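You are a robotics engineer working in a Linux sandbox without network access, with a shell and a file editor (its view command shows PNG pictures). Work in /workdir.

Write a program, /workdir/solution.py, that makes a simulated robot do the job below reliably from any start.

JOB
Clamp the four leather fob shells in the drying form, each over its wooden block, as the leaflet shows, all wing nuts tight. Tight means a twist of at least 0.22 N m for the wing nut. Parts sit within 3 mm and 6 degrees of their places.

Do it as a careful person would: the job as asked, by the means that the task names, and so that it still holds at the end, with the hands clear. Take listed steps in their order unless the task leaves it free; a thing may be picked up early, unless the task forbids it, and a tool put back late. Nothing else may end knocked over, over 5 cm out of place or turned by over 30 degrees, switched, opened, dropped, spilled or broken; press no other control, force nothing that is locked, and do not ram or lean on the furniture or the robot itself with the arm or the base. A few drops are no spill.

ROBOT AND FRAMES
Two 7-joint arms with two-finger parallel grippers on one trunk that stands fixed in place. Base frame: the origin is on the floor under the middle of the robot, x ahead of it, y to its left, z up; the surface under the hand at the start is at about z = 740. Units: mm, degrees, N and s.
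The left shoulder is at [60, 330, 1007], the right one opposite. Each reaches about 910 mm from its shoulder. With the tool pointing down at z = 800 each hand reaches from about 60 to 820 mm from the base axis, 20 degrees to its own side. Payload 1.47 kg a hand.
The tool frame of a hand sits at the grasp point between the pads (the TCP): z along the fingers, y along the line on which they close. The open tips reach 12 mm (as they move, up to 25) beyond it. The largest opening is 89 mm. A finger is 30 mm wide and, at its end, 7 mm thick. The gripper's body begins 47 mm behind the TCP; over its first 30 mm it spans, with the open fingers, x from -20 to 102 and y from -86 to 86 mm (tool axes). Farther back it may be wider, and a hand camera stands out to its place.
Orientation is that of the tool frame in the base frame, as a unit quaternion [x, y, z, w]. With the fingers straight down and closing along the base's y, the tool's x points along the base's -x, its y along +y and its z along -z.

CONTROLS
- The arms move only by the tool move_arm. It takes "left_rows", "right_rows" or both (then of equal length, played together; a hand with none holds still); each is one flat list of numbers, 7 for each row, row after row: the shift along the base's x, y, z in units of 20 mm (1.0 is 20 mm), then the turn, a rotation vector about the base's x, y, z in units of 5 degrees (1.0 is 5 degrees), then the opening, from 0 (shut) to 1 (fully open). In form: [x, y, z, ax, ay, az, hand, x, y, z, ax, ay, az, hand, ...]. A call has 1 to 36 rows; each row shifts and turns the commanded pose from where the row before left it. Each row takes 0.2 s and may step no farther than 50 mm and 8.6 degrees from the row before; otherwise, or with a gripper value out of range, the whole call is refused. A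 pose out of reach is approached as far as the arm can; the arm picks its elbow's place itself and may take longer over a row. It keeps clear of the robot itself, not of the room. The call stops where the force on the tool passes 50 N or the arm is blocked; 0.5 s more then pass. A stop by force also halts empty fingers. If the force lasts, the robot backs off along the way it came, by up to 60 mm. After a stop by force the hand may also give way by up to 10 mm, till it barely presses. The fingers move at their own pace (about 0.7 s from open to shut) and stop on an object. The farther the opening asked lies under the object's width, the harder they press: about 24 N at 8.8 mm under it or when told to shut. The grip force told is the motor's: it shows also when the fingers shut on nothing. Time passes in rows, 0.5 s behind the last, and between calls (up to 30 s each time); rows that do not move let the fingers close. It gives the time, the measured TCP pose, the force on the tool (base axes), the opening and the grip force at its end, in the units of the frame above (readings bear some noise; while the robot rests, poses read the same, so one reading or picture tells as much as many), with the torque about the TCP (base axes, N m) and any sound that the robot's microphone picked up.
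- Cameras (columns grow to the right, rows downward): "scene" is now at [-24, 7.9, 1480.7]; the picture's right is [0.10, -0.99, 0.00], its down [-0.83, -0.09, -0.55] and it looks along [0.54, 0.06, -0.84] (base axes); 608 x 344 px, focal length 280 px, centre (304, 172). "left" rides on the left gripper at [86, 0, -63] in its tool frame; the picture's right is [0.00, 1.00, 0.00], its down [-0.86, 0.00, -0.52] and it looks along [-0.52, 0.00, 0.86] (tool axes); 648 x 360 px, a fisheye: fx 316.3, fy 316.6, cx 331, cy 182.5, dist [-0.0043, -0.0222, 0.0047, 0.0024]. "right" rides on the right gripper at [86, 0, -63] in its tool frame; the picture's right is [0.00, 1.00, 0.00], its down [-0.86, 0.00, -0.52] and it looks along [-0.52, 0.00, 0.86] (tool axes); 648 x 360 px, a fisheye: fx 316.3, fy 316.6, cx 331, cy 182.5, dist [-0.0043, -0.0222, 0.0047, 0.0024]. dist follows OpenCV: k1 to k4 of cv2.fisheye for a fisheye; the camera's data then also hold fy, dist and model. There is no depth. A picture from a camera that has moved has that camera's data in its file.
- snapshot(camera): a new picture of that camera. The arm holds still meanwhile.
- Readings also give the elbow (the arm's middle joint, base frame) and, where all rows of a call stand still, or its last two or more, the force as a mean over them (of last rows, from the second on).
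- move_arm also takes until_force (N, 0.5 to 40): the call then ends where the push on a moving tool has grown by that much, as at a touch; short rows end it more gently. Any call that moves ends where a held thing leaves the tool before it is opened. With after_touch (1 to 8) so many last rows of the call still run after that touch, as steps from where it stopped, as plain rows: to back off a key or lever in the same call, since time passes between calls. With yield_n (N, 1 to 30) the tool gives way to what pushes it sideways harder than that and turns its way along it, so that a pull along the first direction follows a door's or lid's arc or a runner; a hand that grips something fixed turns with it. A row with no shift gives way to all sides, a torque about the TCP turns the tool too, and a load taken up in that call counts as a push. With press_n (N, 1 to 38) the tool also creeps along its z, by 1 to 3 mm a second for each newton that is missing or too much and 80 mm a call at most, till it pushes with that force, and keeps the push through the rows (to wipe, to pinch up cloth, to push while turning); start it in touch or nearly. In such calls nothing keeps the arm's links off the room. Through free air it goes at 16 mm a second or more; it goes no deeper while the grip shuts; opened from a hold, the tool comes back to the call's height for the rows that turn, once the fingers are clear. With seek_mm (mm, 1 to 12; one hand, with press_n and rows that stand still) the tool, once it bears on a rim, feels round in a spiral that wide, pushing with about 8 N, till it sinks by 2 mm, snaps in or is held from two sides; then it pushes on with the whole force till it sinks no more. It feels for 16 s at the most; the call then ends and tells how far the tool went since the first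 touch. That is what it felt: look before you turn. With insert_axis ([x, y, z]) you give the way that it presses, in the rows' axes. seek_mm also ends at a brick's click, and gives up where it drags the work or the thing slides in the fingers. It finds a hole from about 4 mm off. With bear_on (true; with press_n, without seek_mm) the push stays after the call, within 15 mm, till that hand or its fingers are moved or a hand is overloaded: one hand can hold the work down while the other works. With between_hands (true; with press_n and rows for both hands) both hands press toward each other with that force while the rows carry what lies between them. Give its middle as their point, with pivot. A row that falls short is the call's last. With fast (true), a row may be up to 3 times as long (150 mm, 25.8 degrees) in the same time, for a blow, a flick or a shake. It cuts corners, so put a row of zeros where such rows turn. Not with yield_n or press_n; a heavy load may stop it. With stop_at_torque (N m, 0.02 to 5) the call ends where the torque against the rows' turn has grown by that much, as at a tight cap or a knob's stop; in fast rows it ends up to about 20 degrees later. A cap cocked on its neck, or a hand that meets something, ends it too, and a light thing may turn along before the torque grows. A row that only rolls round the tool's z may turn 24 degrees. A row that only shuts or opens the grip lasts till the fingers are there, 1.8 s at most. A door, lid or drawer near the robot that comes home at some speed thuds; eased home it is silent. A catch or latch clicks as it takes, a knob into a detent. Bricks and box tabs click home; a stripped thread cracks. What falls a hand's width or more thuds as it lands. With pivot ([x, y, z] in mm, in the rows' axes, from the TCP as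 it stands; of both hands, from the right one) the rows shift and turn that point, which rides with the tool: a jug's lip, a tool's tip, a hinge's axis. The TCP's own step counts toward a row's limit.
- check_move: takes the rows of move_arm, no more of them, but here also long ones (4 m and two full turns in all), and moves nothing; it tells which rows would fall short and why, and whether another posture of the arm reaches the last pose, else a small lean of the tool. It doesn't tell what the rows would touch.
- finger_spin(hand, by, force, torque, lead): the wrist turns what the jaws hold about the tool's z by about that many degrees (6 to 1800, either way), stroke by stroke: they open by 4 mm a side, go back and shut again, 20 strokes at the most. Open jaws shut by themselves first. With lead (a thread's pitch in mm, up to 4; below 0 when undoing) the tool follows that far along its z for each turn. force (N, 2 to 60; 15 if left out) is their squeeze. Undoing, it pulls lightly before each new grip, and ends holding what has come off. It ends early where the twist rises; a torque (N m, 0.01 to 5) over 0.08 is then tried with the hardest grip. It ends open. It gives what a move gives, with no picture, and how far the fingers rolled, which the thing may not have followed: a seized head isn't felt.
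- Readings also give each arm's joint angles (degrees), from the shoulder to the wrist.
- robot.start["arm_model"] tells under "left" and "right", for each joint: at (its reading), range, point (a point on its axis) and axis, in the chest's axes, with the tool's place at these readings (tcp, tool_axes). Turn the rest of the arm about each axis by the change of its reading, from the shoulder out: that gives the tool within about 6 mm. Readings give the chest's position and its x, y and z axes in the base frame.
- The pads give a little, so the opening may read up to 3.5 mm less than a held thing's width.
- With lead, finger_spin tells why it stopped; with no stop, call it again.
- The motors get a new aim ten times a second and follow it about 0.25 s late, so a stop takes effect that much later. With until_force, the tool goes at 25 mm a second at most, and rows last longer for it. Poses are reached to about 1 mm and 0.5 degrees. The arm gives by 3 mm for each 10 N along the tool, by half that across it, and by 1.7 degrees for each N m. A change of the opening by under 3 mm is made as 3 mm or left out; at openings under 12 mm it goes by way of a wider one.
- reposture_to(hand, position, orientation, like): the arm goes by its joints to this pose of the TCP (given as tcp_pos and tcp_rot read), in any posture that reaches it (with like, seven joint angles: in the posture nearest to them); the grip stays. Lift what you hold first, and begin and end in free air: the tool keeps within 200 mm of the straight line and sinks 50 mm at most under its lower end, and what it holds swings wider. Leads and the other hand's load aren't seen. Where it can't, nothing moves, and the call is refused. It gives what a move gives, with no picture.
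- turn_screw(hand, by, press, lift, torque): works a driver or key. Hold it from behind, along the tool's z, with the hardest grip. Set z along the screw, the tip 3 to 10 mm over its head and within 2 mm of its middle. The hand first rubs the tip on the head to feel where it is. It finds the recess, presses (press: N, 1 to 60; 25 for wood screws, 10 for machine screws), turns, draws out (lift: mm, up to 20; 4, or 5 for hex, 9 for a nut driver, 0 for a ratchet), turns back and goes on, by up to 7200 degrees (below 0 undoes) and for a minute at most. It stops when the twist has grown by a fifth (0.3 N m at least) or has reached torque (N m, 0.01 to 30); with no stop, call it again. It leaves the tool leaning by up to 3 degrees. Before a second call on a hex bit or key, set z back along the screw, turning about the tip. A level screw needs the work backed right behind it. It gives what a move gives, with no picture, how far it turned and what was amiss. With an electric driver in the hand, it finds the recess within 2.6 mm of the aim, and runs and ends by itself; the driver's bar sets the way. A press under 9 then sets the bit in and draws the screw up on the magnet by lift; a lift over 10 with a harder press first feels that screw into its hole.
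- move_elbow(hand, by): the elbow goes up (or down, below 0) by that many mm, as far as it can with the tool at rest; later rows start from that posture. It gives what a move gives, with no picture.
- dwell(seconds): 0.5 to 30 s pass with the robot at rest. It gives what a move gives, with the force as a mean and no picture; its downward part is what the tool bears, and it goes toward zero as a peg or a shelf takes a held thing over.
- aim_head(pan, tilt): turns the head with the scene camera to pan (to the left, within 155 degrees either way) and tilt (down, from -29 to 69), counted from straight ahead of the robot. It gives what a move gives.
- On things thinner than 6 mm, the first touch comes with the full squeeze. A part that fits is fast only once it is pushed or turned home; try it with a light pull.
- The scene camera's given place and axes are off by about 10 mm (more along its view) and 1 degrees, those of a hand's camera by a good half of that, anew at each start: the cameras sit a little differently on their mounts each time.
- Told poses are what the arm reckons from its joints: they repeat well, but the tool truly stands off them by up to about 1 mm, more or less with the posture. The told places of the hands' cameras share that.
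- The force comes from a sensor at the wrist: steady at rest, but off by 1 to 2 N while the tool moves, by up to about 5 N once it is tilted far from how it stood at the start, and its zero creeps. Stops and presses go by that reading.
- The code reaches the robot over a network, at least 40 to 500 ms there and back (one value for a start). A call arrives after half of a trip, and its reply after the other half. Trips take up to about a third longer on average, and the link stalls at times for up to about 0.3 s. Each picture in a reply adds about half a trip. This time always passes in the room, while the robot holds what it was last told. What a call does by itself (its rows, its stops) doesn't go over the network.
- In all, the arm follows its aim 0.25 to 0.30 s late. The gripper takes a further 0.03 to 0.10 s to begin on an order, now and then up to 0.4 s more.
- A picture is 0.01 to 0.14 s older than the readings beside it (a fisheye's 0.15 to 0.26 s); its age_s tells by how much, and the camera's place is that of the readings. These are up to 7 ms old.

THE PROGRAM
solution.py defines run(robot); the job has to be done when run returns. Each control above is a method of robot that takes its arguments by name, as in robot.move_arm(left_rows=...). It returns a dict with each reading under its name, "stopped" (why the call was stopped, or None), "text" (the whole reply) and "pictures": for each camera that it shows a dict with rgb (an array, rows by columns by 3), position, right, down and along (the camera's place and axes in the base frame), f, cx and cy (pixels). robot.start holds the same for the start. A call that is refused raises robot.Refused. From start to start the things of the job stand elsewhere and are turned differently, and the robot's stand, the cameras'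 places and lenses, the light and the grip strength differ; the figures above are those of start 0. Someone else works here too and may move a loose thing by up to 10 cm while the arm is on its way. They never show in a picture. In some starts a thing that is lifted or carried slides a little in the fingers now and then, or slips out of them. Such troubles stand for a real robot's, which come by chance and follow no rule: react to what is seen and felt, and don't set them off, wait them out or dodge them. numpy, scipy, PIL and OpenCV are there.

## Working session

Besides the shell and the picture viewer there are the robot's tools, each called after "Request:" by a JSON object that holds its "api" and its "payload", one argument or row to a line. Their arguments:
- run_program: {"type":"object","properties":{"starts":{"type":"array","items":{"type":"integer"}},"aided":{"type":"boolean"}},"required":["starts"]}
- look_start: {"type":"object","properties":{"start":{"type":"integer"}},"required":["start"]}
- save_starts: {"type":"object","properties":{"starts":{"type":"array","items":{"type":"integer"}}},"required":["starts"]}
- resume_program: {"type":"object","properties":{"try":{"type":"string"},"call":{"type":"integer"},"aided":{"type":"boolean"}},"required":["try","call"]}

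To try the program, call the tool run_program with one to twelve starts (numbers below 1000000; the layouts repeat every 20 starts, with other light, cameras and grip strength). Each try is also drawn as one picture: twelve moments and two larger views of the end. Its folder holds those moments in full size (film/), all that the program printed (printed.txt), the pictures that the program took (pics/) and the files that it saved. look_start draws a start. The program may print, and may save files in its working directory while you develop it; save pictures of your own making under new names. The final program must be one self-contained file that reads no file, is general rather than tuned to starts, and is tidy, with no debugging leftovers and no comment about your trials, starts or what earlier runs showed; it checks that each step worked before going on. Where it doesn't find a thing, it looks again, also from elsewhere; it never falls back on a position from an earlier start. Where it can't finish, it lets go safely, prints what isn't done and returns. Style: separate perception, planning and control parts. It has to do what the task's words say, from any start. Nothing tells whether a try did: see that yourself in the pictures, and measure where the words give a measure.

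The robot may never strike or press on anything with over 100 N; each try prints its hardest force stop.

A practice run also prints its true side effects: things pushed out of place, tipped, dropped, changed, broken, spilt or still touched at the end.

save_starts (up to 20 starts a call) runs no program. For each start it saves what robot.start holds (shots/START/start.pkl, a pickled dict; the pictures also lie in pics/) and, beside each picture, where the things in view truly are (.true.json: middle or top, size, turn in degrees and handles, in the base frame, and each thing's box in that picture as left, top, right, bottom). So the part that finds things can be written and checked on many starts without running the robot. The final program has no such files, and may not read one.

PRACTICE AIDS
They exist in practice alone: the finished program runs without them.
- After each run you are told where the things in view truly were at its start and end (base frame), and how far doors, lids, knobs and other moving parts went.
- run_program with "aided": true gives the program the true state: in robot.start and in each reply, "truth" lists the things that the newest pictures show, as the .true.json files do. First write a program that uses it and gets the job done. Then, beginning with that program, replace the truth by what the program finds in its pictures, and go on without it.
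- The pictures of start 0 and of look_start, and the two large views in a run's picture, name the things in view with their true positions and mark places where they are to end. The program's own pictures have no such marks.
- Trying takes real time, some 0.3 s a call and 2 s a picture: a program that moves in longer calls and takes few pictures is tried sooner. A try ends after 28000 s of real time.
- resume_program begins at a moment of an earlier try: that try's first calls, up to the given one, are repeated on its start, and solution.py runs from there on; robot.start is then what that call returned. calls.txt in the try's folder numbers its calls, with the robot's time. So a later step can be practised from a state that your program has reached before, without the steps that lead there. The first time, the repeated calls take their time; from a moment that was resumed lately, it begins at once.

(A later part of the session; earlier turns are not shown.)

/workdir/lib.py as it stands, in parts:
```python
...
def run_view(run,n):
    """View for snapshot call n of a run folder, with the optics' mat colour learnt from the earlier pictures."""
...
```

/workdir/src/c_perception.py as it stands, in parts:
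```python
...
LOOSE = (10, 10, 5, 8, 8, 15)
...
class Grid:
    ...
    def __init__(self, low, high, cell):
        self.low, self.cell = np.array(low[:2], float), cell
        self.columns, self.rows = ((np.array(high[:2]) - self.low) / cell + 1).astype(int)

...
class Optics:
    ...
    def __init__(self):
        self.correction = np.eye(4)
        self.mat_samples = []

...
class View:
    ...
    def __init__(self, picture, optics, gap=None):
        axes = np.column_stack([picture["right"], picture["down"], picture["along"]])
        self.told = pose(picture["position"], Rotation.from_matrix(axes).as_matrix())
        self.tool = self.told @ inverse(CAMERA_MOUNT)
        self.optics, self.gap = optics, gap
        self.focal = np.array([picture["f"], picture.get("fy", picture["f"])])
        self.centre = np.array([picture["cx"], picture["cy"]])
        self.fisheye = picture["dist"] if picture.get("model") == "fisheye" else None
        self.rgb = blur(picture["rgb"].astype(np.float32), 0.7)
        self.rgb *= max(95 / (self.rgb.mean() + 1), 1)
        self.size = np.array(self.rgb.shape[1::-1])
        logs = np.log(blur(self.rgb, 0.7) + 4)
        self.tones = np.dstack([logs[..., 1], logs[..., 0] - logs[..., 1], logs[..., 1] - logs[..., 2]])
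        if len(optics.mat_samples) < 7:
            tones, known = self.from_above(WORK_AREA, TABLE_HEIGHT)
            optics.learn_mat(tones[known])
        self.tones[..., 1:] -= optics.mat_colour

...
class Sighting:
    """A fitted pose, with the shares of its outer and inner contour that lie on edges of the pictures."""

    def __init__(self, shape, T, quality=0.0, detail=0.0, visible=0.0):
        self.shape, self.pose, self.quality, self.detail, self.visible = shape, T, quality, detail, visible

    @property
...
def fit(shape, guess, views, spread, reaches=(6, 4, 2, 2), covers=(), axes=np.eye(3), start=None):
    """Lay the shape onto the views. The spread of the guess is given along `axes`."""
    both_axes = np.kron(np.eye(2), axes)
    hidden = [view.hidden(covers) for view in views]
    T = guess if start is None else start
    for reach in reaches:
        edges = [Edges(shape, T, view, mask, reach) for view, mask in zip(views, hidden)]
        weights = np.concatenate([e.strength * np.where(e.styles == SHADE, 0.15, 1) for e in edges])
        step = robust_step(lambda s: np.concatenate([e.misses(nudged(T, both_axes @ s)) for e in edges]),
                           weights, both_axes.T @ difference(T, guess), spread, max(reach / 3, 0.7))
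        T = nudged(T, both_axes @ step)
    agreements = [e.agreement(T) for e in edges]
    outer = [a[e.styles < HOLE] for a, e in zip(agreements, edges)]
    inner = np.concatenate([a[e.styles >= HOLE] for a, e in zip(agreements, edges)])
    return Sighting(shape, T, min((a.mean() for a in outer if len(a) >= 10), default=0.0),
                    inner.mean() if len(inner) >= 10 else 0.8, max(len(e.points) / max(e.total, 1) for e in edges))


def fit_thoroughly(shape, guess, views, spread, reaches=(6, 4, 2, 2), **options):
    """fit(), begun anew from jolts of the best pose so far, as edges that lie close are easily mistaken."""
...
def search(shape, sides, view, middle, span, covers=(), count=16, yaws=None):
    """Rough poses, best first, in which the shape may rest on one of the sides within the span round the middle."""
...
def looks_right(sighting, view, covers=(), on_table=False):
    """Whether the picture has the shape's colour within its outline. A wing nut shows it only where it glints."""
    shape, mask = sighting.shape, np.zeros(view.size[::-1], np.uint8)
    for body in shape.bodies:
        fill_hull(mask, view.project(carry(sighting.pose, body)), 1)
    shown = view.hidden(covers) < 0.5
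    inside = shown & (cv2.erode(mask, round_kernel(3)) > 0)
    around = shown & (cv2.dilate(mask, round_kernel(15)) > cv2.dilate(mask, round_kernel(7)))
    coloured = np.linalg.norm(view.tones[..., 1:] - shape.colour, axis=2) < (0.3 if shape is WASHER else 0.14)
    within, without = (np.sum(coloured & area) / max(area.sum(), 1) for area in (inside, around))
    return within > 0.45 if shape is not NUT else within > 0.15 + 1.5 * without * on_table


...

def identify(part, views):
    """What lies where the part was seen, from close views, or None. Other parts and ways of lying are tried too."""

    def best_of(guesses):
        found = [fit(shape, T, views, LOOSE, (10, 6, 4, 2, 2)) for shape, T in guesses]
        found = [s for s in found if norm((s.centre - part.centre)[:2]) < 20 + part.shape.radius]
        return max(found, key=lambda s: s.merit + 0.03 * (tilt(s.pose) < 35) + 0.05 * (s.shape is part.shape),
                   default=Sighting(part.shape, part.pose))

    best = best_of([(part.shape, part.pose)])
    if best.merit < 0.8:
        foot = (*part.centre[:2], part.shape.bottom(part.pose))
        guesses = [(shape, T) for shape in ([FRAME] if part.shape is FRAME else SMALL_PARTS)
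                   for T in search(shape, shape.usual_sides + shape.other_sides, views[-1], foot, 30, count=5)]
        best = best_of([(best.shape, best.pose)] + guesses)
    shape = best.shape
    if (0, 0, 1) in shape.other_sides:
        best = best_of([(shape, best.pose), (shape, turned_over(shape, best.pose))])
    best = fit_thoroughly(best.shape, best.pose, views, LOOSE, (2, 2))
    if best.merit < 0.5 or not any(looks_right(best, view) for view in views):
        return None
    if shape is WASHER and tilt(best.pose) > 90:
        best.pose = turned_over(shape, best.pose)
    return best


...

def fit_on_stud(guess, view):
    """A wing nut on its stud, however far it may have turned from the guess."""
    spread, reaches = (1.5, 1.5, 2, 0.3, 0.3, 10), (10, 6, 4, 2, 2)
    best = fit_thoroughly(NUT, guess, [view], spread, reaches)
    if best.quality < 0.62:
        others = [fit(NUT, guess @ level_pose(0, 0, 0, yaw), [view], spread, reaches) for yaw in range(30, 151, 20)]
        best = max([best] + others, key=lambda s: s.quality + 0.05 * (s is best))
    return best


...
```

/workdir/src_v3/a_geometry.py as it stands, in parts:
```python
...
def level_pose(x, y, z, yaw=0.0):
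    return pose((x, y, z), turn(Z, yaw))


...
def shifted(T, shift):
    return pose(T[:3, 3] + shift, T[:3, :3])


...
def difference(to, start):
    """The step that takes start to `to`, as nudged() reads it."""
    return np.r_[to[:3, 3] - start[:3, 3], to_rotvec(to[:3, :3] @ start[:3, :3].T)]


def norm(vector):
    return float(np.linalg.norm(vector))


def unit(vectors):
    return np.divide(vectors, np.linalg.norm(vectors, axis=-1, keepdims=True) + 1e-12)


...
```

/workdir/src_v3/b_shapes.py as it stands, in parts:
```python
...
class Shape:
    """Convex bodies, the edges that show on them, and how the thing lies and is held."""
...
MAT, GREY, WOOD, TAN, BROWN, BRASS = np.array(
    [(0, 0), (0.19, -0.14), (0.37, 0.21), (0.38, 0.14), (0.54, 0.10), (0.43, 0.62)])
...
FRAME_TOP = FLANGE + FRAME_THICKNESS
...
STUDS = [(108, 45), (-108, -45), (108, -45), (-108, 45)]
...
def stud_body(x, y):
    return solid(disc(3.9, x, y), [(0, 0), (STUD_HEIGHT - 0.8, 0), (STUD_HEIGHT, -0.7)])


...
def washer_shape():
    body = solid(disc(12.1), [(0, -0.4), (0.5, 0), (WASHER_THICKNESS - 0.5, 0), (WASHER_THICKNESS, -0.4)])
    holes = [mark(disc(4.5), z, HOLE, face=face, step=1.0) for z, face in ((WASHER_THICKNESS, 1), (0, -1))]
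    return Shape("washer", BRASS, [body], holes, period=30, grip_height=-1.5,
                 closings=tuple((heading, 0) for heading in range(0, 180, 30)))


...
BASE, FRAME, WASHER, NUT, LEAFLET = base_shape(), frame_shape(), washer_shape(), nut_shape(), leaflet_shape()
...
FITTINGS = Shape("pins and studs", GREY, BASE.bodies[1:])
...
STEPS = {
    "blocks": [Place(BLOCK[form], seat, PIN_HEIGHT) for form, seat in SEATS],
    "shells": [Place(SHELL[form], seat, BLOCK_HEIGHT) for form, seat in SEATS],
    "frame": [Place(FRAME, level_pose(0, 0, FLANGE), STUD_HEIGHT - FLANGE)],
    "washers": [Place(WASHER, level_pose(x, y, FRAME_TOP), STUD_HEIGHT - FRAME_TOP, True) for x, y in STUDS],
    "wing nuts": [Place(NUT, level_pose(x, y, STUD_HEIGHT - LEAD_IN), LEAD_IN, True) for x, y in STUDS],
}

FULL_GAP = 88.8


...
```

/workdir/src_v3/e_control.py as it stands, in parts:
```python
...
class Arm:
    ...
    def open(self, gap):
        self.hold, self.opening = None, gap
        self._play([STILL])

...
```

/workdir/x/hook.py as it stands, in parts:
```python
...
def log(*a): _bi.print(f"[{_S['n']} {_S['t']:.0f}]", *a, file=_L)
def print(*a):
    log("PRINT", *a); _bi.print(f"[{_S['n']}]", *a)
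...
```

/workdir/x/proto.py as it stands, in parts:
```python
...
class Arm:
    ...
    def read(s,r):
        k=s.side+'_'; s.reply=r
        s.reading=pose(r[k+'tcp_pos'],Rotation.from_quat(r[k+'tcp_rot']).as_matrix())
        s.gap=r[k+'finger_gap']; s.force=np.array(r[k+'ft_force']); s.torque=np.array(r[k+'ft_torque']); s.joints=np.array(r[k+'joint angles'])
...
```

```bash
cd /workdir; rm -rf src_v4; cp -r src src_v4; python3 - <<'E'
def edit(f,*pairs):
    s=open(f).read()
    for a,b in pairs:
        assert s.count(a)==1,(f,a,s.count(a)); s=s.replace(a,b)
    open(f,'w').write(s)
edit('src/b_shapes.py',
('''    return Shape("washer", BRASS, [body], holes, period=30, grip_height=-1.5,
                 closings=tuple((heading, 0) for heading in range(0, 180, 30)))''',
'''    return Shape("washer", BRASS, [body], holes, period=30, other_sides=((0, 1, -1.2), (0, 1, -0.45)),
                 grip_height=-1.5, closings=tuple((heading, 0) for heading in range(0, 180, 30)))'''),
('''FULL_GAP = 88.8
''','''PLACES = [place for step in STEPS.values() for place in step]

FULL_GAP = 88.8
'''),
('''for x, y in STUDS],
}

PLACES''','''for x, y in STUDS],
}
PLACES'''))
edit('src/c_perception.py',
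('''        self.rgb *= max(95''','''        self.glare = self.rgb[..., 1] > 245
        self.rgb *= max(95'''),
('''    def __init__(self, shape, T, quality=0.0, detail=0.0, visible=0.0):
        self.shape, self.pose, self.quality, self.detail, self.visible = shape, T, quality, detail, visible
''','''    def __init__(self, shape, T, quality=0.0, detail=0.0, visible=0.0, sight=Z):
        self.shape, self.pose, self.quality, self.detail, self.visible = shape, T, quality, detail, visible
        self.sight = sight  # The direction from which it was seen, along which the pose is least sure.
'''),
('''    return Sighting(shape, T, min((a.mean() for a in outer if len(a) >= 10), default=0.0),
                    inner.mean() if len(inner) >= 10 else 0.8, max(len(e.points) / max(e.total, 1) for e in edges))''',
'''    return Sighting(shape, T, quality=min((a.mean() for a in outer if len(a) >= 10), default=0.0),
                    detail=inner.mean() if len(inner) >= 10 else 0.8,
                    visible=max(len(e.points) / max(e.total, 1) for e in edges), sight=unit(views[-1].eye - T[:3, 3]))'''),
('''    coloured = np.linalg.norm(view.tones[..., 1:] - shape.colour, axis=2) < (0.3 if shape is WASHER else 0.14)
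''','''    unlike = np.linalg.norm(view.tones[..., 1:] - shape.colour, axis=2)
    coloured = (unlike < 0.3) | view.glare if shape is WASHER else unlike < 0.14
'''),
('''def identify(part, views):''','''def identify(part, views, covers=()):'''),
('''        found = [fit(shape, T, views, LOOSE, (10, 6, 4, 2, 2)) for shape, T in guesses]''',
'''        found = [fit(shape, T, views, LOOSE, (10, 6, 4, 2, 2), covers) for shape, T in guesses]'''),
('''        best = best_of([(best.shape, best.pose)] + guesses)''',
'''        guesses += [(part.shape, shifted(part.pose, nearer * part.sight)) for nearer in (-12, 12, 24)]
        best = best_of([(best.shape, best.pose)] + guesses)'''),
('''    best = fit_thoroughly(best.shape, best.pose, views, LOOSE, (2, 2))
    if best.merit < 0.5 or not any(looks_right(best, view) for view in views):''',
'''    best = fit_thoroughly(best.shape, best.pose, views, LOOSE, (2, 2), covers=covers)
    if best.merit < 0.5 or not any(looks_right(best, view, covers) for view in views):'''),
('''def fit_on_stud(guess, view):''','''def fit_in_place(shape, guess, view, covers):
    """A part that is expected in its place on the form, or None."""
    seen = fit_thoroughly(shape, guess, [view], (1.5, 1.5, 1, 1.5, 1.5, 5), covers=covers)
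    return seen if seen.merit > 0.45 and (shape is not WASHER or looks_right(seen, view, covers)) else None


def fit_on_stud(guess, view):'''),
)
E
cat > t56.py <<'E'
from lib import *
import re
STUDS_=Shape('s',GREY,[stud_body(x,y) for x,y in STUDS])
res=[]
for d in sorted(glob.glob('runs/01[57]_*')):
    run=d[5:]; L=open(d+'/log.txt').read().split('\n'); cur=None; wait=False; bare=None
    if len(glob.glob(d+'/look*.pk'))+2!=len(glob.glob(d+'/pics/*t.png')): print('skip',run); continue
    for l in L:
        m=re.search(r'== insert washer \[\s*(\S+?)\.?\s+(\S+?)\.?\]',l)
        if m: cur=(float(m[1]),float(m[2]))
        elif '== insert' in l: cur=None
        n=int(l[1:].split()[0]) if l.startswith('[') else None
        if cur and ' stud ' in l and '[' in l:
            v=run_view(run,n); B=v.meta['base']; T=B@level_pose(*cur,FRAME_TOP); held=[(WASHER,v.tool@v.meta['hold'][1])]
            cov=held+[(FITTINGS,B)]
            s=fit_thoroughly(WASHER,T,[v],(1.5,1.5,1,1.5,1.5,5),covers=cov); res.append(('bare',run,n,s.merit,looks_right(s,v,cov)))
        if cur and 'lower True' in l: wait=True
        elif wait and 'snapshot' in l:
            wait=False; v=run_view(run,n); B=v.meta['base']; T=B@level_pose(*cur,FRAME_TOP)
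            a=fit(WASHER,T,[v],(1.5,1.5,1,1.5,1.5,5)); cov=[(FITTINGS,B)]
            s=fit_thoroughly(WASHER,T,[v],(1.5,1.5,1,1.5,1.5,5),covers=cov); res.append(('on',run,n,s.merit,looks_right(s,v,cov),a.merit,difference(s.pose,T)))
on=[r for r in res if r[0]=='on']; bare=[r for r in res if r[0]=='bare']
print(len(on),np.quantile([r[3] for r in on],[0,.05,.5]),np.quantile([r[5] for r in on],[0,.05,.5]),np.mean([r[4] for r in on]), np.abs([r[6] for r in on]).max(0))
for r in sorted(on,key=lambda r:r[3])[:4]: print(r)
print(len(bare))
for r in sorted(bare,key=lambda r:-r[3]-r[4])[:6]: print(r)
E
time python3 t56.py
```

```text
87 [0.   0.   0.73] [0.   0.   0.62] 0.7011494252873564 [2.03 2.64 1.32 1.03 1.11 1.95]
('on', '015_start114', 272, 0.0, np.False_, 0.0, array([0., 0., 0., 0., 0., 0.]))
('on', '015_start117', 315, 0.0, np.False_, 0.0, array([0., 0., 0., 0., 0., 0.]))
('on', '015_start117', 334, 0.0, np.False_, 0.0, array([0., 0., 0., 0., 0., 0.]))
('on', '015_start117', 354, 0.0, np.False_, 0.0, array([0., 0., 0., 0., 0., 0.]))
92
('bare', '017_start141', 296, np.float64(0.7303415061989388), np.True_)
('bare', '015_start114', 240, np.float64(0.41374098300606243), np.False_)
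('bare', '015_start113', 314, np.float64(0.3750063220774323), np.False_)
('bare', '017_start144', 326, np.float64(0.3378193784186535), np.False_)
('bare', '017_start150', 337, np.float64(0.27082461859663903), np.False_)
('bare', '017_start147', 292, np.float64(0.26837268432637046), np.False_)
real	0m24.003s
user	0m22.720s
sys	0m0.420s
```

```bash
cd /workdir; sed -i 's/^for r in sorted(on.*/print(collections.Counter(r[1] for r in on if r[3]<.1)); [print(r) for r in sorted(on,key=lambda r:r[3]) if .1<r[3]<.66 or (r[3]>.1 and not r[4])]/; s/^import re/import re,collections/' t56.py; python3 t56.py | head -20; grep -n 'insert washer' runs/015_start117/log.txt; ls runs/015_start117/pics | grep png | head -5;  ls runs/015_start117/look*.pk | wc -l; ls runs/015_start117/pics/*t.png | wc -l; grep -c snapshot runs/015_start117/calls.txt
```

```text
87 [0.   0.   0.73] [0.   0.   0.62] 0.7011494252873564 [2.03 2.64 1.32 1.03 1.11 1.95]
Counter({'015_start117': 4, '017_start148': 4, '017_start154': 4, '017_start151': 3, '015_start114': 2, '017_start144': 2})
('on', '017_start151', 755, np.float64(0.11124043924520441), np.False_, np.float64(0.15846512538538687), array([ 1.98,  0.34,  0.07,  0.01,  0.1 , -0.16]))
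('on', '017_start144', 333, np.float64(0.12052944176936826), np.False_, np.float64(0.08899170186793193), array([ 0.14, -0.63,  0.05,  0.02,  0.02,  0.15]))
('on', '015_start114', 298, np.float64(0.19084554340720253), np.False_, np.float64(0.11217202094116645), array([ 0.1 , -2.04, -0.62,  0.33,  0.15,  0.32]))
('on', '017_start144', 267, np.float64(0.2256193967615416), np.False_, np.float64(0.23446410525719372), array([ 1.35, -0.35,  0.76, -0.  , -0.15, -0.06]))
('on', '015_start114', 251, np.float64(0.271275881298135), np.False_, np.float64(0.2807713643447672), array([-0.34,  0.14, -0.2 , -0.1 , -0.07, -0.21]))
('on', '017_start141', 275, np.float64(0.41635932306716533), np.True_, np.float64(0.4128740337247602), array([-1.14,  1.72,  0.35,  0.6 , -0.05,  0.36]))
('on', '015_start131', 264, np.float64(0.500249840126509), np.True_, np.float64(0.6862391013673992), array([ 0.1 ,  0.96,  0.05, -0.35, -0.37, -0.79]))
('on', '015_start119', 266, np.float64(0.6384806147210927), np.False_, np.float64(0.6641698928340184), array([ 0.32,  1.65, -0.68, -0.2 , -0.12, -0.17]))
('on', '015_start119', 309, np.float64(0.6455351181298614), np.True_, np.float64(0.7338386747581688), array([-0.43,  0.9 , -0.88, -0.13, -0.21, -0.2 ]))
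('on', '015_start119', 244, np.float64(0.6480487056445459), np.True_, np.float64(0.725137317289559), array([-0.16,  0.83, -0.85, -0.49, -0.08, -0.28]))
('on', '015_start113', 323, np.float64(0.8183116098948775), np.False_, np.float64(0.8428382152564059), array([ 0.98, -0.42, -0.2 , -0.01, -0.03, -0.37]))
92
('bare', '017_start141', 296, np.float64(0.7303415061989388), np.True_)
('bare', '015_start114', 240, np.float64(0.41374098300606243), np.False_)
('bare', '015_start113', 314, np.float64(0.3750063220774323), np.False_)
('bare', '017_start144', 326, np.float64(0.3378193784186535), np.False_)
('bare', '017_start150', 337, np.float64(0.27082461859663903), np.False_)
('bare', '017_start147', 292, np.float64(0.26837268432637046), np.False_)
513:[286 462] == insert washer [108.  45.] real 894
547:[305 492] == insert washer [-108.  -45.] real 969
583:[323 517] == insert washer [108. -45.] real 1117
618:[342 542] == insert washer [-108.   45.] real 1266
000_left.png
000_right.png
000_scene.png
005_scene.png
008_right.png
164
166
165
```

```bash
cd /workdir; wc -l src/*.py; cat mk.sh; cat x/hook.py; cat x/drops.py
```

```text
  106 src/a_geometry.py
  268 src/b_shapes.py
  529 src/c_perception.py
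  433 src/d_planning.py
  135 src/e_control.py
  630 src/f_job.py
 2101 total
#!/bin/bash
# ./mk.sh            -> final program;  ./mk.sh x/hook.py ... -> with development parts
cd /workdir; cat src/[a-f]_*.py "$@" > solution.py; python3 -m py_compile solution.py && wc -l solution.py


# ---- development logger ----
import time as _time, traceback as _tb, pickle as _pk, builtins as _bi
np.set_printoptions(precision=1, suppress=True, linewidth=250)
_S = dict(t=0.0, n=0, truth=None, t0=_time.time(), job=None)
_L = open("log.txt", "w", buffering=1)
def log(*a): _bi.print(f"[{_S['n']} {_S['t']:.0f}]", *a, file=_L)
def print(*a):
    log("PRINT", *a); _bi.print(f"[{_S['n']}]", *a)
def _p(T): return f"{T[:3,3]} yaw {azimuth(T[:3,0]):.1f} tilt {tilt(T):.1f}"
def _s(s): return "None" if s is None else f"{s.shape.name} c{s.centre} yaw {azimuth(s.pose[:3,0]):.1f} tilt {tilt(s.pose):.1f} q{s.quality:.2f} d{s.detail:.2f} v{s.visible:.2f}"
def _true(c):
    if not _S["truth"]: return ""
    t = min(_S["truth"], key=lambda t: norm(np.array(t["centre"]) - c)); return f" TRUE {t['name']} {t['centre']} yaw {t['yaw']} tilt {t['tilt']}"
def _sw(side, T, elbow):
    w = T[:3, 3] - HAND_LENGTH * T[:3, 2] - SHOULDER[side]
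    return SIDES[side] * (np.array(elbow) - SHOULDER[side]) @ unit(np.cross(Z, w))
class _Robot:
    def __init__(s, r): s._r = r; s.start = r.start; s.Refused = r.Refused
    def __getattr__(s, name):
        f = getattr(s._r, name)
        def call(**a):
            if _time.time() - _S["t0"] > _S.get("limit", 9000): raise TimeoutError("development time limit")
            r = f(**a); _S["n"] += 1; _S["t"] = r.get("time_s", _S["t"])
            if name == "snapshot": _S["truth"] = r.get("truth"); log("   . snapshot", a["camera"]); return r
            side = "left" if "left_rows" in a or a.get("hand") == "left" else "right"; k = side + "_"
            T = pose(r[k + "tcp_pos"], Rotation.from_quat(r[k + "tcp_rot"]).as_matrix())
            o = {x: y for x, y in a.items() if not x.endswith("rows") and x not in ("insert_axis", "position", "orientation", "like")}
            log("   .", name[:9], side[0], len(a.get(k + "rows", [])) // 7, o or "", T[:3, 3], f"tw {twist_of(side,T):.1f} ln {180-tilt(T):.1f} gap {r[k+'finger_gap']} F", r[k + "ft_force"], "T", r[k + "ft_torque"], "q", np.round(r[k + "joint angles"]).astype(int), "el", np.round(r[k + "elbow"]).astype(int), "sw %.0f" % _sw(side, T, r[k + "elbow"]), (r["stopped"] or "")[:110], *[f"{x}={y}" for x, y in r.items() if "sound" in x or "went" in x or "micro" in x])
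            return r
        return call
def _wrap(owner, name, before=None, after=None):
    f = getattr(owner, name) if not isinstance(owner, dict) else owner[name]
    def g(*a, **k):
        if before: before(*a, **k)
        try: r = f(*a, **k)
        except Setback as e:
            if not getattr(e, "seen", 0): e.seen = 1; log("SETBACK in", name, e)
            raise
        if after: after(r, *a, **k)
        return r
    if isinstance(owner, dict): owner[name] = g
    else: setattr(owner, name, g)
_G = globals(); _last = {}
_wrap(_G, "fit_thoroughly", after=lambda r, *a, **k: _last.__setitem__("fit", r))
_wrap(_G, "fit", after=lambda r, *a, **k: _last.__setitem__("fit", r))
_wrap(_G, "identify", after=lambda r, p, v: log("identify", _s(p), "->", _s(r), _true((r or p).centre)))
_wrap(_G, "fit_held", after=lambda r, s, g, v: log("held", difference(r.pose, g), f"q{r.quality:.2f} d{r.detail:.2f} v{r.visible:.2f}", s.centre(v.tool @ r.pose), _true(s.centre(v.tool @ r.pose))))
_wrap(_G, "find_stud", after=lambda r, *a: log("stud", r, f"q{_last['fit'].quality:.2f} v{_last['fit'].visible:.2f}"))
_wrap(_G, "calibrate", after=lambda r, v, *a: log("calibrate", _s(r), difference(v[0].optics.correction, np.eye(4)).round(2).tolist(), _true(r.centre)))
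_wrap(_G, "spot", after=lambda r, *a, **k: log("spot", "; ".join(f"{s.shape.name} {s.centre.round()} t{tilt(s.pose):.0f} m{s.merit:.2f}" for s in r)))
_wrap(_G, "plan_pull", after=lambda r, *a: log("pull", r))
_wrap(Workplace, "track_form", before=lambda j, *a, **k: _last.__setitem__("b", j.world.base), after=lambda r, j, *a, **k: log("form", r, difference(j.world.base, _last["b"])[[0, 1, 2, 5]], _p(j.world.base), f"q{_last['fit'].quality:.2f} v{_last['fit'].visible:.2f}"))
_wrap(Workplace, "touch", after=lambda r, *a: log("touch", r))
_wrap(Job, "choose_grasp", after=lambda g, *a: log("grasp", g.side, g.tool[:3, 3], f"tw {twist_of(g.side,g.tool):.0f} ln {180-tilt(g.tool):.0f} w {g.hold.width:.1f}/{g.opening:.0f} cost {g.cost:.1f} det {g.detours}"))
_wrap(Job, "home_of", after=lambda r, j, s, p: apart(inverse(j.world.base) @ s.pose, p.pose) < 15 and log("home", r is not None, s.shape.name, difference(inverse(j.world.base) @ s.pose, p.shape.twin_nearest(p.pose, inverse(j.world.base) @ s.pose)), f"m{s.merit:.2f}", _true(s.centre)))
_wrap(Job, "lower", after=lambda r, j, p, h: log("lower", r, difference(j.arm.pose @ j.arm.hold.grip, h)))
_wrap(Job, "sight_nut", after=lambda r, j, p: log("nut", _p(j.world.fitted[p]), f"q{_last['fit'].quality:.2f}", carry(inverse(j.arm.pose), (j.world.base @ j.world.fitted[p])[:3, 3]), _true(NUT.centre(j.world.base @ j.world.fitted[p]))))
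_wrap(Job, "wring", after=lambda r, j, p: log("wrung %.0f" % r, _p(j.world.fitted[p])))
_wrap(Arm, "strain", after=lambda r, a, d: log("strain %.1f -> %.2f gap %.1f" % (d, r, a.gap)))
_wrap(_G, "fit_on_stud", after=lambda r, *a: _last.__setitem__("fit", r))
for _n in ("install", "screw", "tighten", "put_down", "recover", "wring", "complete", "take", "insert", "examine", "draw_base_near", "withdraw"):
    _wrap(Job, _n, before=lambda j, *a, _n=_n: log("==", _n, *[f"{x.shape.name} {x.pose[:2,3]}" if isinstance(x, Place) else x for x in a if isinstance(x, (Place, float))], f"real {_time.time()-_S['t0']:.0f}"))
_wrap(Workplace, "survey", before=lambda j, t, *a, **k: log("== survey", t))
_wrap(Arm, 'follow', after=lambda r, a, poses, within=3: (lambda d: (norm(d[:3]) > 1 or norm(d[3:]) > .7) and log('miss', d))(difference(poses[-1], a.pose)))
_look = Arm.look
def _look2(s):
    before = s.pose; v = _look(s); d = difference(v.tool, before)
    if norm(d[:3]) > .9 or norm(d[3:]) > .2: log("bias", d.round(2).tolist())
    _pk.dump(dict(gap=s.gap, correction=s.optics.correction, hold=s.hold and (s.hold.shape.name, s.hold.grip), base=_S["job"].world.base), open(f"look{_S['n']}.pk", "wb"))
    return v
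Arm.look = _look2
_init = Job.__init__
def _init2(s, r): _init(s, r); _S["job"] = s
Job.__init__ = _init2
_run = run
def run(robot):
    try: _run(_Robot(robot))
    except Exception:
        log(_tb.format_exc()); _bi.print(_tb.format_exc()[-900:])
    log("END real", _time.time() - _S["t0"])


# ---- fault injection (practice only): let parts go in mid-carry, and put the belief about the base off ----
def _inject(seed):
    rng = np.random.default_rng(seed); dropped = {}; follow = Arm.follow; insert = Job.insert; state = dict(place=None, n=0, k=int(rng.integers(3, 15)))
    def follow2(s, poses, within=3.0):
        place = state["place"]
        if s.hold and place is not None and place not in dropped and len(poses) > 2:
            dropped[place] = rng.random() < 0.6
            if dropped[place]:
                k = int(rng.integers(1, len(poses) + 1)); follow(s, poses[:k], 10)
                log("INJECT drop", s.hold.shape.name, (s.pose @ s.hold.grip)[:3, 3])
                s.opening = s.gap + 10; s._play([STILL])
                hold, s.hold = s.hold, None; s.rise(20); s.hold = hold
                s.opening = 0; s._play([STILL]); log("INJECT still held")
        return follow(s, poses, within)
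    def insert2(j, place):
        state["place"] = place; state["n"] += 1
        if state["n"] == state["k"]:
            d = np.r_[rng.uniform(-60, 60, 2), 0, 0, 0, rng.uniform(-12, 12)]; log("INJECT base", d); j.world.base = nudged(j.world.base, d)
        try: return insert(j, place)
        finally: state["place"] = None
    Arm.follow = follow2; Job.insert = insert2
    Job.screw = lambda *a: None; Job.tighten = lambda *a: None
_run2 = run
def run(robot):
    x = robot.start["left_tcp_pos"]; log("start", x)
    for seed, p in _TESTED.items():
        if norm(np.subtract(x, p)) < 1.5: log("INJECT on"); _inject(seed)
    _run2(robot)
_TESTED = {149: (482.3, 268.3, 990.8), 150: (436.4, 153.6, 1016.8), 142: (388.8, 251.6, 1089.6), 151: (399.2, 233.6, 1060.7)}
```

```bash
cd /workdir; cat src/a_geometry.py src/b_shapes.py
```

```text
"""Clamp four leather fob shells in the drying form.

The leaflet's order: blocks on their pins, shells over the blocks, clamp frame, washers, wing nuts.
Parts of this file: geometry, shapes, perception, planning, control, the job.
Units are mm, degrees and N. A pose is a 4 x 4 matrix in the base frame unless said otherwise.
"""
import contextlib
import copy
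import functools
import itertools
from dataclasses import dataclass

import cv2
import numpy as np
from scipy.spatial.transform import Rotation

# ======================================================================================
# Geometry
# ======================================================================================

X, Y, Z = np.eye(3)


def turn(axis, degrees):
    return Rotation.from_rotvec(np.radians(degrees) * np.asarray(axis, float)).as_matrix()


def from_rotvec(degrees):
    return cv2.Rodrigues(np.radians(np.asarray(degrees, float)))[0]


def to_rotvec(rotation):
    return np.degrees(Rotation.from_matrix(rotation).as_rotvec())


def pose(place=(0, 0, 0), rotation=None):
    result = np.eye(4)
    result[:3, 3] = place
    if rotation is not None:
        result[:3, :3] = rotation
    return result


def level_pose(x, y, z, yaw=0.0):
    return pose((x, y, z), turn(Z, yaw))


def inverse(T):
    return pose(-T[:3, :3].T @ T[:3, 3], T[:3, :3].T)


def carry(T, points):
    return np.asarray(points, float) @ T[:3, :3].T + T[:3, 3]


def shifted(T, shift):
    return pose(T[:3, 3] + shift, T[:3, :3])


def nudged(T, step):
    """T shifted by step[:3] and turned about its origin by step[3:], both along the outer axes."""
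    return pose(T[:3, 3] + step[:3], from_rotvec(step[3:6]) @ T[:3, :3])


def difference(to, start):
    """The step that takes start to `to`, as nudged() reads it."""
    return np.r_[to[:3, 3] - start[:3, 3], to_rotvec(to[:3, :3] @ start[:3, :3].T)]


def norm(vector):
    return float(np.linalg.norm(vector))


def unit(vectors):
    return np.divide(vectors, np.linalg.norm(vectors, axis=-1, keepdims=True) + 1e-12)


def wrap(degrees):
    return (degrees + 180.0) % 360.0 - 180.0


def azimuth(vector):
    return float(np.degrees(np.arctan2(vector[1], vector[0])))


def heading_vector(degrees):
    return turn(Z, degrees)[:, 0]


def angle_between(a, b):
    return float(np.degrees(np.arccos(np.clip(unit(a) @ unit(b), -1, 1))))


def tilt(T):
    return angle_between(T[:3, 2], Z)


def swing(a, b):
    """The smallest rotation that takes direction a to direction b."""
    return turn(unit(np.cross(a, b) + 1e-6 * X), angle_between(a, b))


def apart(A, B):
    """Level distance between two poses."""
    return norm(A[:2, 3] - B[:2, 3])



# ======================================================================================
# Shapes: what the parts look like and where they belong
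# ======================================================================================

# Kinds of edge: a body's outline, the rim of a bright face, an engraved line, a corner of polished metal,
# a dark hole, a shaded wall.
OUTLINE, RIM, LINE, GLINT, HOLE, SHADE = range(6)


def outline(circles, grow=0.0, step=2.5):
    """Points and outward normals round the convex hull of circles (x, y, r), given anticlockwise."""
    circles = np.array(circles, float)
    sides = [0.0]
    if len(circles) > 1:
        runs = np.roll(circles, -1, 0) - circles
        sides = np.arctan2(runs[:, 1], runs[:, 0]) - np.arccos(-runs[:, 2] / np.hypot(runs[:, 0], runs[:, 1]))
    points, normals = [], []
    for i, (x, y, r) in enumerate(circles):
        sweep = (sides[i] - sides[i - 1]) % (2 * np.pi) or 2 * np.pi
        count = int(max(sweep * r / step, sweep * 3) + 1)
        angles = sides[i - 1] + sweep * (np.arange(count) + 0.5) / count
        normals.append(np.c_[np.cos(angles), np.sin(angles)])
        points.append((x, y) + (r + grow) * normals[-1])
        if len(circles) > 1:
            side = np.array([np.cos(sides[i]), np.sin(sides[i])])
            ends = [c[:2] + (c[2] + grow) * side for c in (circles[i], circles[(i + 1) % len(circles)])]
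            count = int(norm(ends[1] - ends[0]) / step + 1)
            points.append(np.linspace(*ends, 2 * count + 1)[1::2])
            normals.append(np.tile(side, (count, 1)))
    return np.vstack(points), np.vstack(normals)


def oblong(length, width, radius):
    corners = ((1, 1), (-1, 1), (-1, -1), (1, -1))
    return [(i * (length / 2 - radius), j * (width / 2 - radius), radius) for i, j in corners]


def disc(radius, x=0.0, y=0.0):
    return [(x, y, radius)]


def placed(circles, T):
    return [(*carry(T, (x, y, 0))[:2], r) for x, y, r in circles]


def at_height(points, z):
    return np.c_[points, np.full(len(points), z)]


def solid(circles, profile):
    """A convex body as a stack of outlines; the profile lists (height, growth)."""
    return np.vstack([at_height(outline(circles, grow)[0], z) for z, grow in profile])


def box(xs, ys, zs, step=1000.0):
    """The corners of a box, or points all through it at about the given step."""
    runs = [np.linspace(low, high, int(np.ceil((high - low) / step)) + 1) for low, high in (xs, ys, zs)]
    return np.array(list(itertools.product(*runs)))


def domed(bottom, top, fillet, grow=0.0):
    angles = np.radians([0, 20, 40, 60, 75, 90])
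    return [(bottom, grow)] + [(top - fillet * (1 - np.sin(a)), grow - fillet * (1 - np.cos(a))) for a in angles]


def mark(circles, z, style, grow=0.0, face=1, cut_out=False, step=2.5, axes=np.eye(3)):
    """An edge round a flat face, as rows of point, outward direction, the face's normal, and style."""
    points, normals = outline(circles, grow, step)
    vectors = at_height(points, z), at_height(-normals if cut_out else normals, 0), at_height(0 * points, face)
    return np.column_stack([rows @ axes.T for rows in vectors] + [np.full(len(points), style)])


@dataclass(eq=False)
class Shape:
    """Convex bodies, the edges that show on them, and how the thing lies and is held."""

    name: str
    colour: np.ndarray
    bodies: list
    marks: list = ()
    drawn: list = None  # The bodies whose outlines show; all, if left out.
    dome: np.ndarray = None  # A body that shows dark against the others too.
    sunk_to: float = -np.inf  # No outline shows below this height.
    period: float = 360  # It looks the same after this turn about its z.
    usual_sides: tuple = ((0, 0, -1),)  # The sides on which it is laid out,
    other_sides: tuple = ()  # and those on which it may land.
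    topple: float = 70  # Let go at this tilt or less, it falls upright.
    waist: tuple = (0, 0, 0)  # The point between the pads,
    grip_height: float = 0  # the height of the fingertips over its foot,
    closings: tuple = ((90, 0),)  # and the headings along which the fingers may close, with their costs.

    def __post_init__(self):
        self.drawn = self.bodies if self.drawn is None else self.drawn
        self.marks = np.vstack([np.zeros((0, 10)), *self.marks])
        self.points = np.vstack(self.bodies)
        self.middle = (self.points.min(0) + self.points.max(0)) / 2
        self.radius = np.linalg.norm(self.points[:, :2], axis=1).max()

    def bottom(self, T):
        return carry(T, self.points)[:, 2].min()

    def centre(self, T):
        return carry(T, self.middle)

    def resting(self, rotation, level, place=(0, 0)):
        """The pose in which the shape, so turned, rests on that level with its middle over the place."""
        T = pose(-rotation @ self.middle, rotation)
        return shifted(T, (place[0], place[1], level - self.bottom(T)))

    def twins(self, T):
        """The poses in which the shape looks just as it does at T."""
        return [T @ level_pose(0, 0, 0, yaw) for yaw in np.arange(0, 360, self.period)]

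    def twin_nearest(self, T, other):
        return max(self.twins(T), key=lambda twin: twin[:3, 0] @ other[:3, 0])


# Colours are (log red / green, log green / blue), counted from the colour of the mat.
MAT, GREY, WOOD, TAN, BROWN, BRASS = np.array(
    [(0, 0), (0.19, -0.14), (0.37, 0.21), (0.38, 0.14), (0.54, 0.10), (0.43, 0.62)])

FOOTPRINT = {"square": oblong(52, 33, 7), "oval": [(-10.0, 0, 17.4), (16.6, 0, 13.0)]}
PIN_OFFSET = {"square": 10.0, "oval": 15.0}
PERIOD = {"square": 180, "oval": 360}
WAIST = {"square": (0, 0, 7), "oval": (-8, 0, 7)}
LONG_SIDES = {"square": ((0, 1, 0),), "oval": ((0.17, 1, 0), (0.17, -1, 0))}

# The origin of the base is in the middle of its top face, that of every other shape in its underside.
BASE_THICKNESS, FLANGE, FRAME_THICKNESS, WASHER_THICKNESS = 16.0, 3.0, 10.0, 4.0
PIN_RADIUS, PIN_HEIGHT, STUD_HEIGHT, BLOCK_HEIGHT, SHELL_HEIGHT = 2.6, 10.0, 29.2, 14.0, 17.0
HUB_RADIUS, HUB_HEIGHT, WING_SPAN, WING_THICKNESS, LEAD_IN, THREAD_PITCH = 8.3, 11.0, 38.0, 3.4, 5.0, 1.25
FRAME_TOP = FLANGE + FRAME_THICKNESS
WASHER_TOP = FRAME_TOP + WASHER_THICKNESS
SEATS = [("oval", level_pose(44, -34, 0)), ("square", level_pose(45, 34, 0)),
         ("oval", level_pose(-44, 34, 0, 180)), ("square", level_pose(-45, -34, 0))]
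STUDS = [(108, 45), (-108, -45), (108, -45), (-108, 45)]


def block_shape(form):
    marks = [mark(disc(3.1, x), z, HOLE, face=face, step=1.0)
             for x in (-PIN_OFFSET[form], PIN_OFFSET[form]) for z, face in ((BLOCK_HEIGHT, 1), (0, -1))]
    return Shape(form + " block", WOOD, [solid(FOOTPRINT[form], domed(0, BLOCK_HEIGHT, 5.3))], marks,
                 period=PERIOD[form], other_sides=((0, 0, 1), *LONG_SIDES[form]),
                 waist=WAIST[form], grip_height=3.5, closings=((90, 0), (0, 3)))


def shell_shape(form):
    flange = solid(FOOTPRINT[form], [(0, 13.1), (FLANGE, 13.1)])
    dome = solid(FOOTPRINT[form], [(FLANGE, 4.3)] + domed(FLANGE, SHELL_HEIGHT, 8.0, 3.0))
    hollow = mark(FOOTPRINT[form], 0, HOLE, grow=0.5, face=-1)
    return Shape(form + " shell", BROWN if form == "square" else TAN, [flange, dome], [hollow], dome=dome,
                 period=PERIOD[form], other_sides=((0, 0, 1),), topple=73,
                 waist=WAIST[form], grip_height=1.0, closings=((90, 0), (0, 3)))


def stud_body(x, y):
    return solid(disc(3.9, x, y), [(0, 0), (STUD_HEIGHT - 0.8, 0), (STUD_HEIGHT, -0.7)])


def base_shape():
    plate = oblong(260, 150, 0.3)
    pins = [solid(placed(disc(PIN_RADIUS, x), seat), domed(0, PIN_HEIGHT, 1.5))
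            for form, seat in SEATS for x in (-PIN_OFFSET[form], PIN_OFFSET[form])]
    marks = [mark(plate, 0, RIM, step=3.0)] + [mark(placed(FOOTPRINT[form], seat), 0, LINE) for form, seat in SEATS]
    bodies = [solid(plate, [(-BASE_THICKNESS, 0), (0, 0)])] + pins + [stud_body(x, y) for x, y in STUDS]
    return Shape("base", GREY, bodies, marks, drawn=pins, period=180)


def frame_shape():
    plate, top = oblong(250, 135, 7.7), FRAME_THICKNESS
    knob = solid(disc(10.5), [(top, -2), (top + 13, 0), (top + 28, 0)])
    marks = [mark(plate, top, RIM, step=3.0)]
    marks += [mark(placed(FOOTPRINT[form], seat), top, RIM, grow=4.6, cut_out=True) for form, seat in SEATS]
    marks += [mark(disc(4.6, x, y), top, RIM, cut_out=True) for x, y in STUDS]
    return Shape("frame", GREY, [solid(plate, [(0, 0), (top, 0)]), knob], marks, drawn=[], period=180,
                 grip_height=top + 5, closings=((90, 0), (60, 2), (120, 2), (0, 4)))


def washer_shape():
    body = solid(disc(12.1), [(0, -0.4), (0.5, 0), (WASHER_THICKNESS - 0.5, 0), (WASHER_THICKNESS, -0.4)])
    holes = [mark(disc(4.5), z, HOLE, face=face, step=1.0) for z, face in ((WASHER_THICKNESS, 1), (0, -1))]
    return Shape("washer", BRASS, [body], holes, period=30, other_sides=((0, 1, -1.2), (0, 1, -0.45)),
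                 grip_height=-1.5, closings=tuple((heading, 0) for heading in range(0, 180, 30)))


def nut_shape():
    wing = np.array([(7, 3.2), (10.6, 3.2), (17.3, 9.8), (19, 13), (19, 19.4), (16.6, 22), (12.4, 22),
                     (10.4, 20.5), (6.4, 11.5)])
    half = WING_THICKNESS / 2
    wings = [np.vstack([np.c_[side * wing[:, 0], np.full(len(wing), y), wing[:, 1]] for y in (-half, half)])
             for side in (-1, 1)]
    hub = solid(disc(HUB_RADIUS), [(0, 0), (HUB_HEIGHT, -0.2)])
    ends = [mark(disc(radius), z, GLINT, face=face, cut_out=radius < 5, step=1.2)
            for radius in (4.3, HUB_RADIUS - 0.3) for z, face in ((HUB_HEIGHT - 0.3, 1), (0, -1))]
    flanks = np.vstack([mark(at_height(wing, 0), half * face, GLINT, face=face, axes=turn(Z, yaw) @ turn(X, 90))
                        for face in (1, -1) for yaw in (0, 180)])
    marks = ends + [flanks[np.abs(flanks[:, 0]) > HUB_RADIUS]]
    return Shape("wing nut", GREY, [hub] + wings, marks, period=180,
                 usual_sides=((0, 0, -1), (0, 1, 0), (0, 1, 0.6)), other_sides=((0, 0, 1),), topple=28,
                 waist=(0, 0, 16), grip_height=8.0, closings=((0, 0),))


def leaflet_shape():
    """A sheet that leans back on a prop; the origin is in the middle of its foot, and x points behind it."""
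    half, run, height, depth = 212, 153, 265, 205
    sheet = np.array([(x, y, z) for y in (-half, half) for x, z in ((0, 0), (run, height))], float)
    slices = [box((run * low, depth), (-half, half), (height * low, height * (low + 0.025)))
              for low in np.arange(0, 1, 0.025)]
    return Shape("leaflet", GREY, slices, drawn=[sheet])


BLOCK = {form: block_shape(form) for form in FOOTPRINT}
SHELL = {form: shell_shape(form) for form in FOOTPRINT}
BASE, FRAME, WASHER, NUT, LEAFLET = base_shape(), frame_shape(), washer_shape(), nut_shape(), leaflet_shape()
STUD = Shape("stud", GREY, [stud_body(0, 0)], [mark(disc(3.2), STUD_HEIGHT, OUTLINE, step=1.0)], sunk_to=WASHER_TOP + 2)
FITTINGS = Shape("pins and studs", GREY, BASE.bodies[1:])
SMALL_PARTS = [*BLOCK.values(), *SHELL.values(), WASHER, NUT]


@dataclass(eq=False)
class Place:
    """Where a part belongs in the base's frame, and how far over that it meets what guides it."""

    shape: Shape
    pose: np.ndarray
    entry: float
    on_stud: bool = False

    def poses(self):
        return (WASHER if self.on_stud else self.shape).twins(self.pose)


STEPS = {
    "blocks": [Place(BLOCK[form], seat, PIN_HEIGHT) for form, seat in SEATS],
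    "shells": [Place(SHELL[form], seat, BLOCK_HEIGHT) for form, seat in SEATS],
    "frame": [Place(FRAME, level_pose(0, 0, FLANGE), STUD_HEIGHT - FLANGE)],
    "washers": [Place(WASHER, level_pose(x, y, FRAME_TOP), STUD_HEIGHT - FRAME_TOP, True) for x, y in STUDS],
    "wing nuts": [Place(NUT, level_pose(x, y, STUD_HEIGHT - LEAD_IN), LEAD_IN, True) for x, y in STUDS],
}
PLACES = [place for step in STEPS.values() for place in step]

FULL_GAP = 88.8


def fingertip(gap):
    """How far the tips reach beyond the TCP: the fingers swing on arms."""
    return float(np.interp(gap, (0, 18, 27, 40, 53, 71, 89), (24.4, 25.2, 25.0, 24.1, 22.5, 18.3, 12.3)))


@functools.lru_cache(None)
def finger_bodies(gap, step=1000.0):
    """The two fingers in the tool frame."""
    tip, half = fingertip(gap), gap / 2
    finger = [box((-15, 15), (half, half + 7), (tip - 24, tip), step),
              box((-15, 15), (half, half + 13), (tip - 52, tip - 22), 2 * step),
              box((-18, 18), (max(half - 12, 0), half + 24), (-50, tip - 50), 3 * step)]
    return finger + [body * (1, -1, 1) for body in finger]


def finger_points(gap):
    return np.vstack(finger_bodies(round(gap), 5.0))


# The hand behind its fingers, in the tool frame: linkage, camera, palm and wrist.
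HAND_POINTS = np.vstack([box((-20, 20), (-78, 78), (-85, -47), 16), box((62, 102), (-24, 24), (-90, -47), 12),
                         box((-42, 42), (-68, 68), (-150, -85), 22), box((-50, 50), (-50, 50), (-300, -150), 25)])
```

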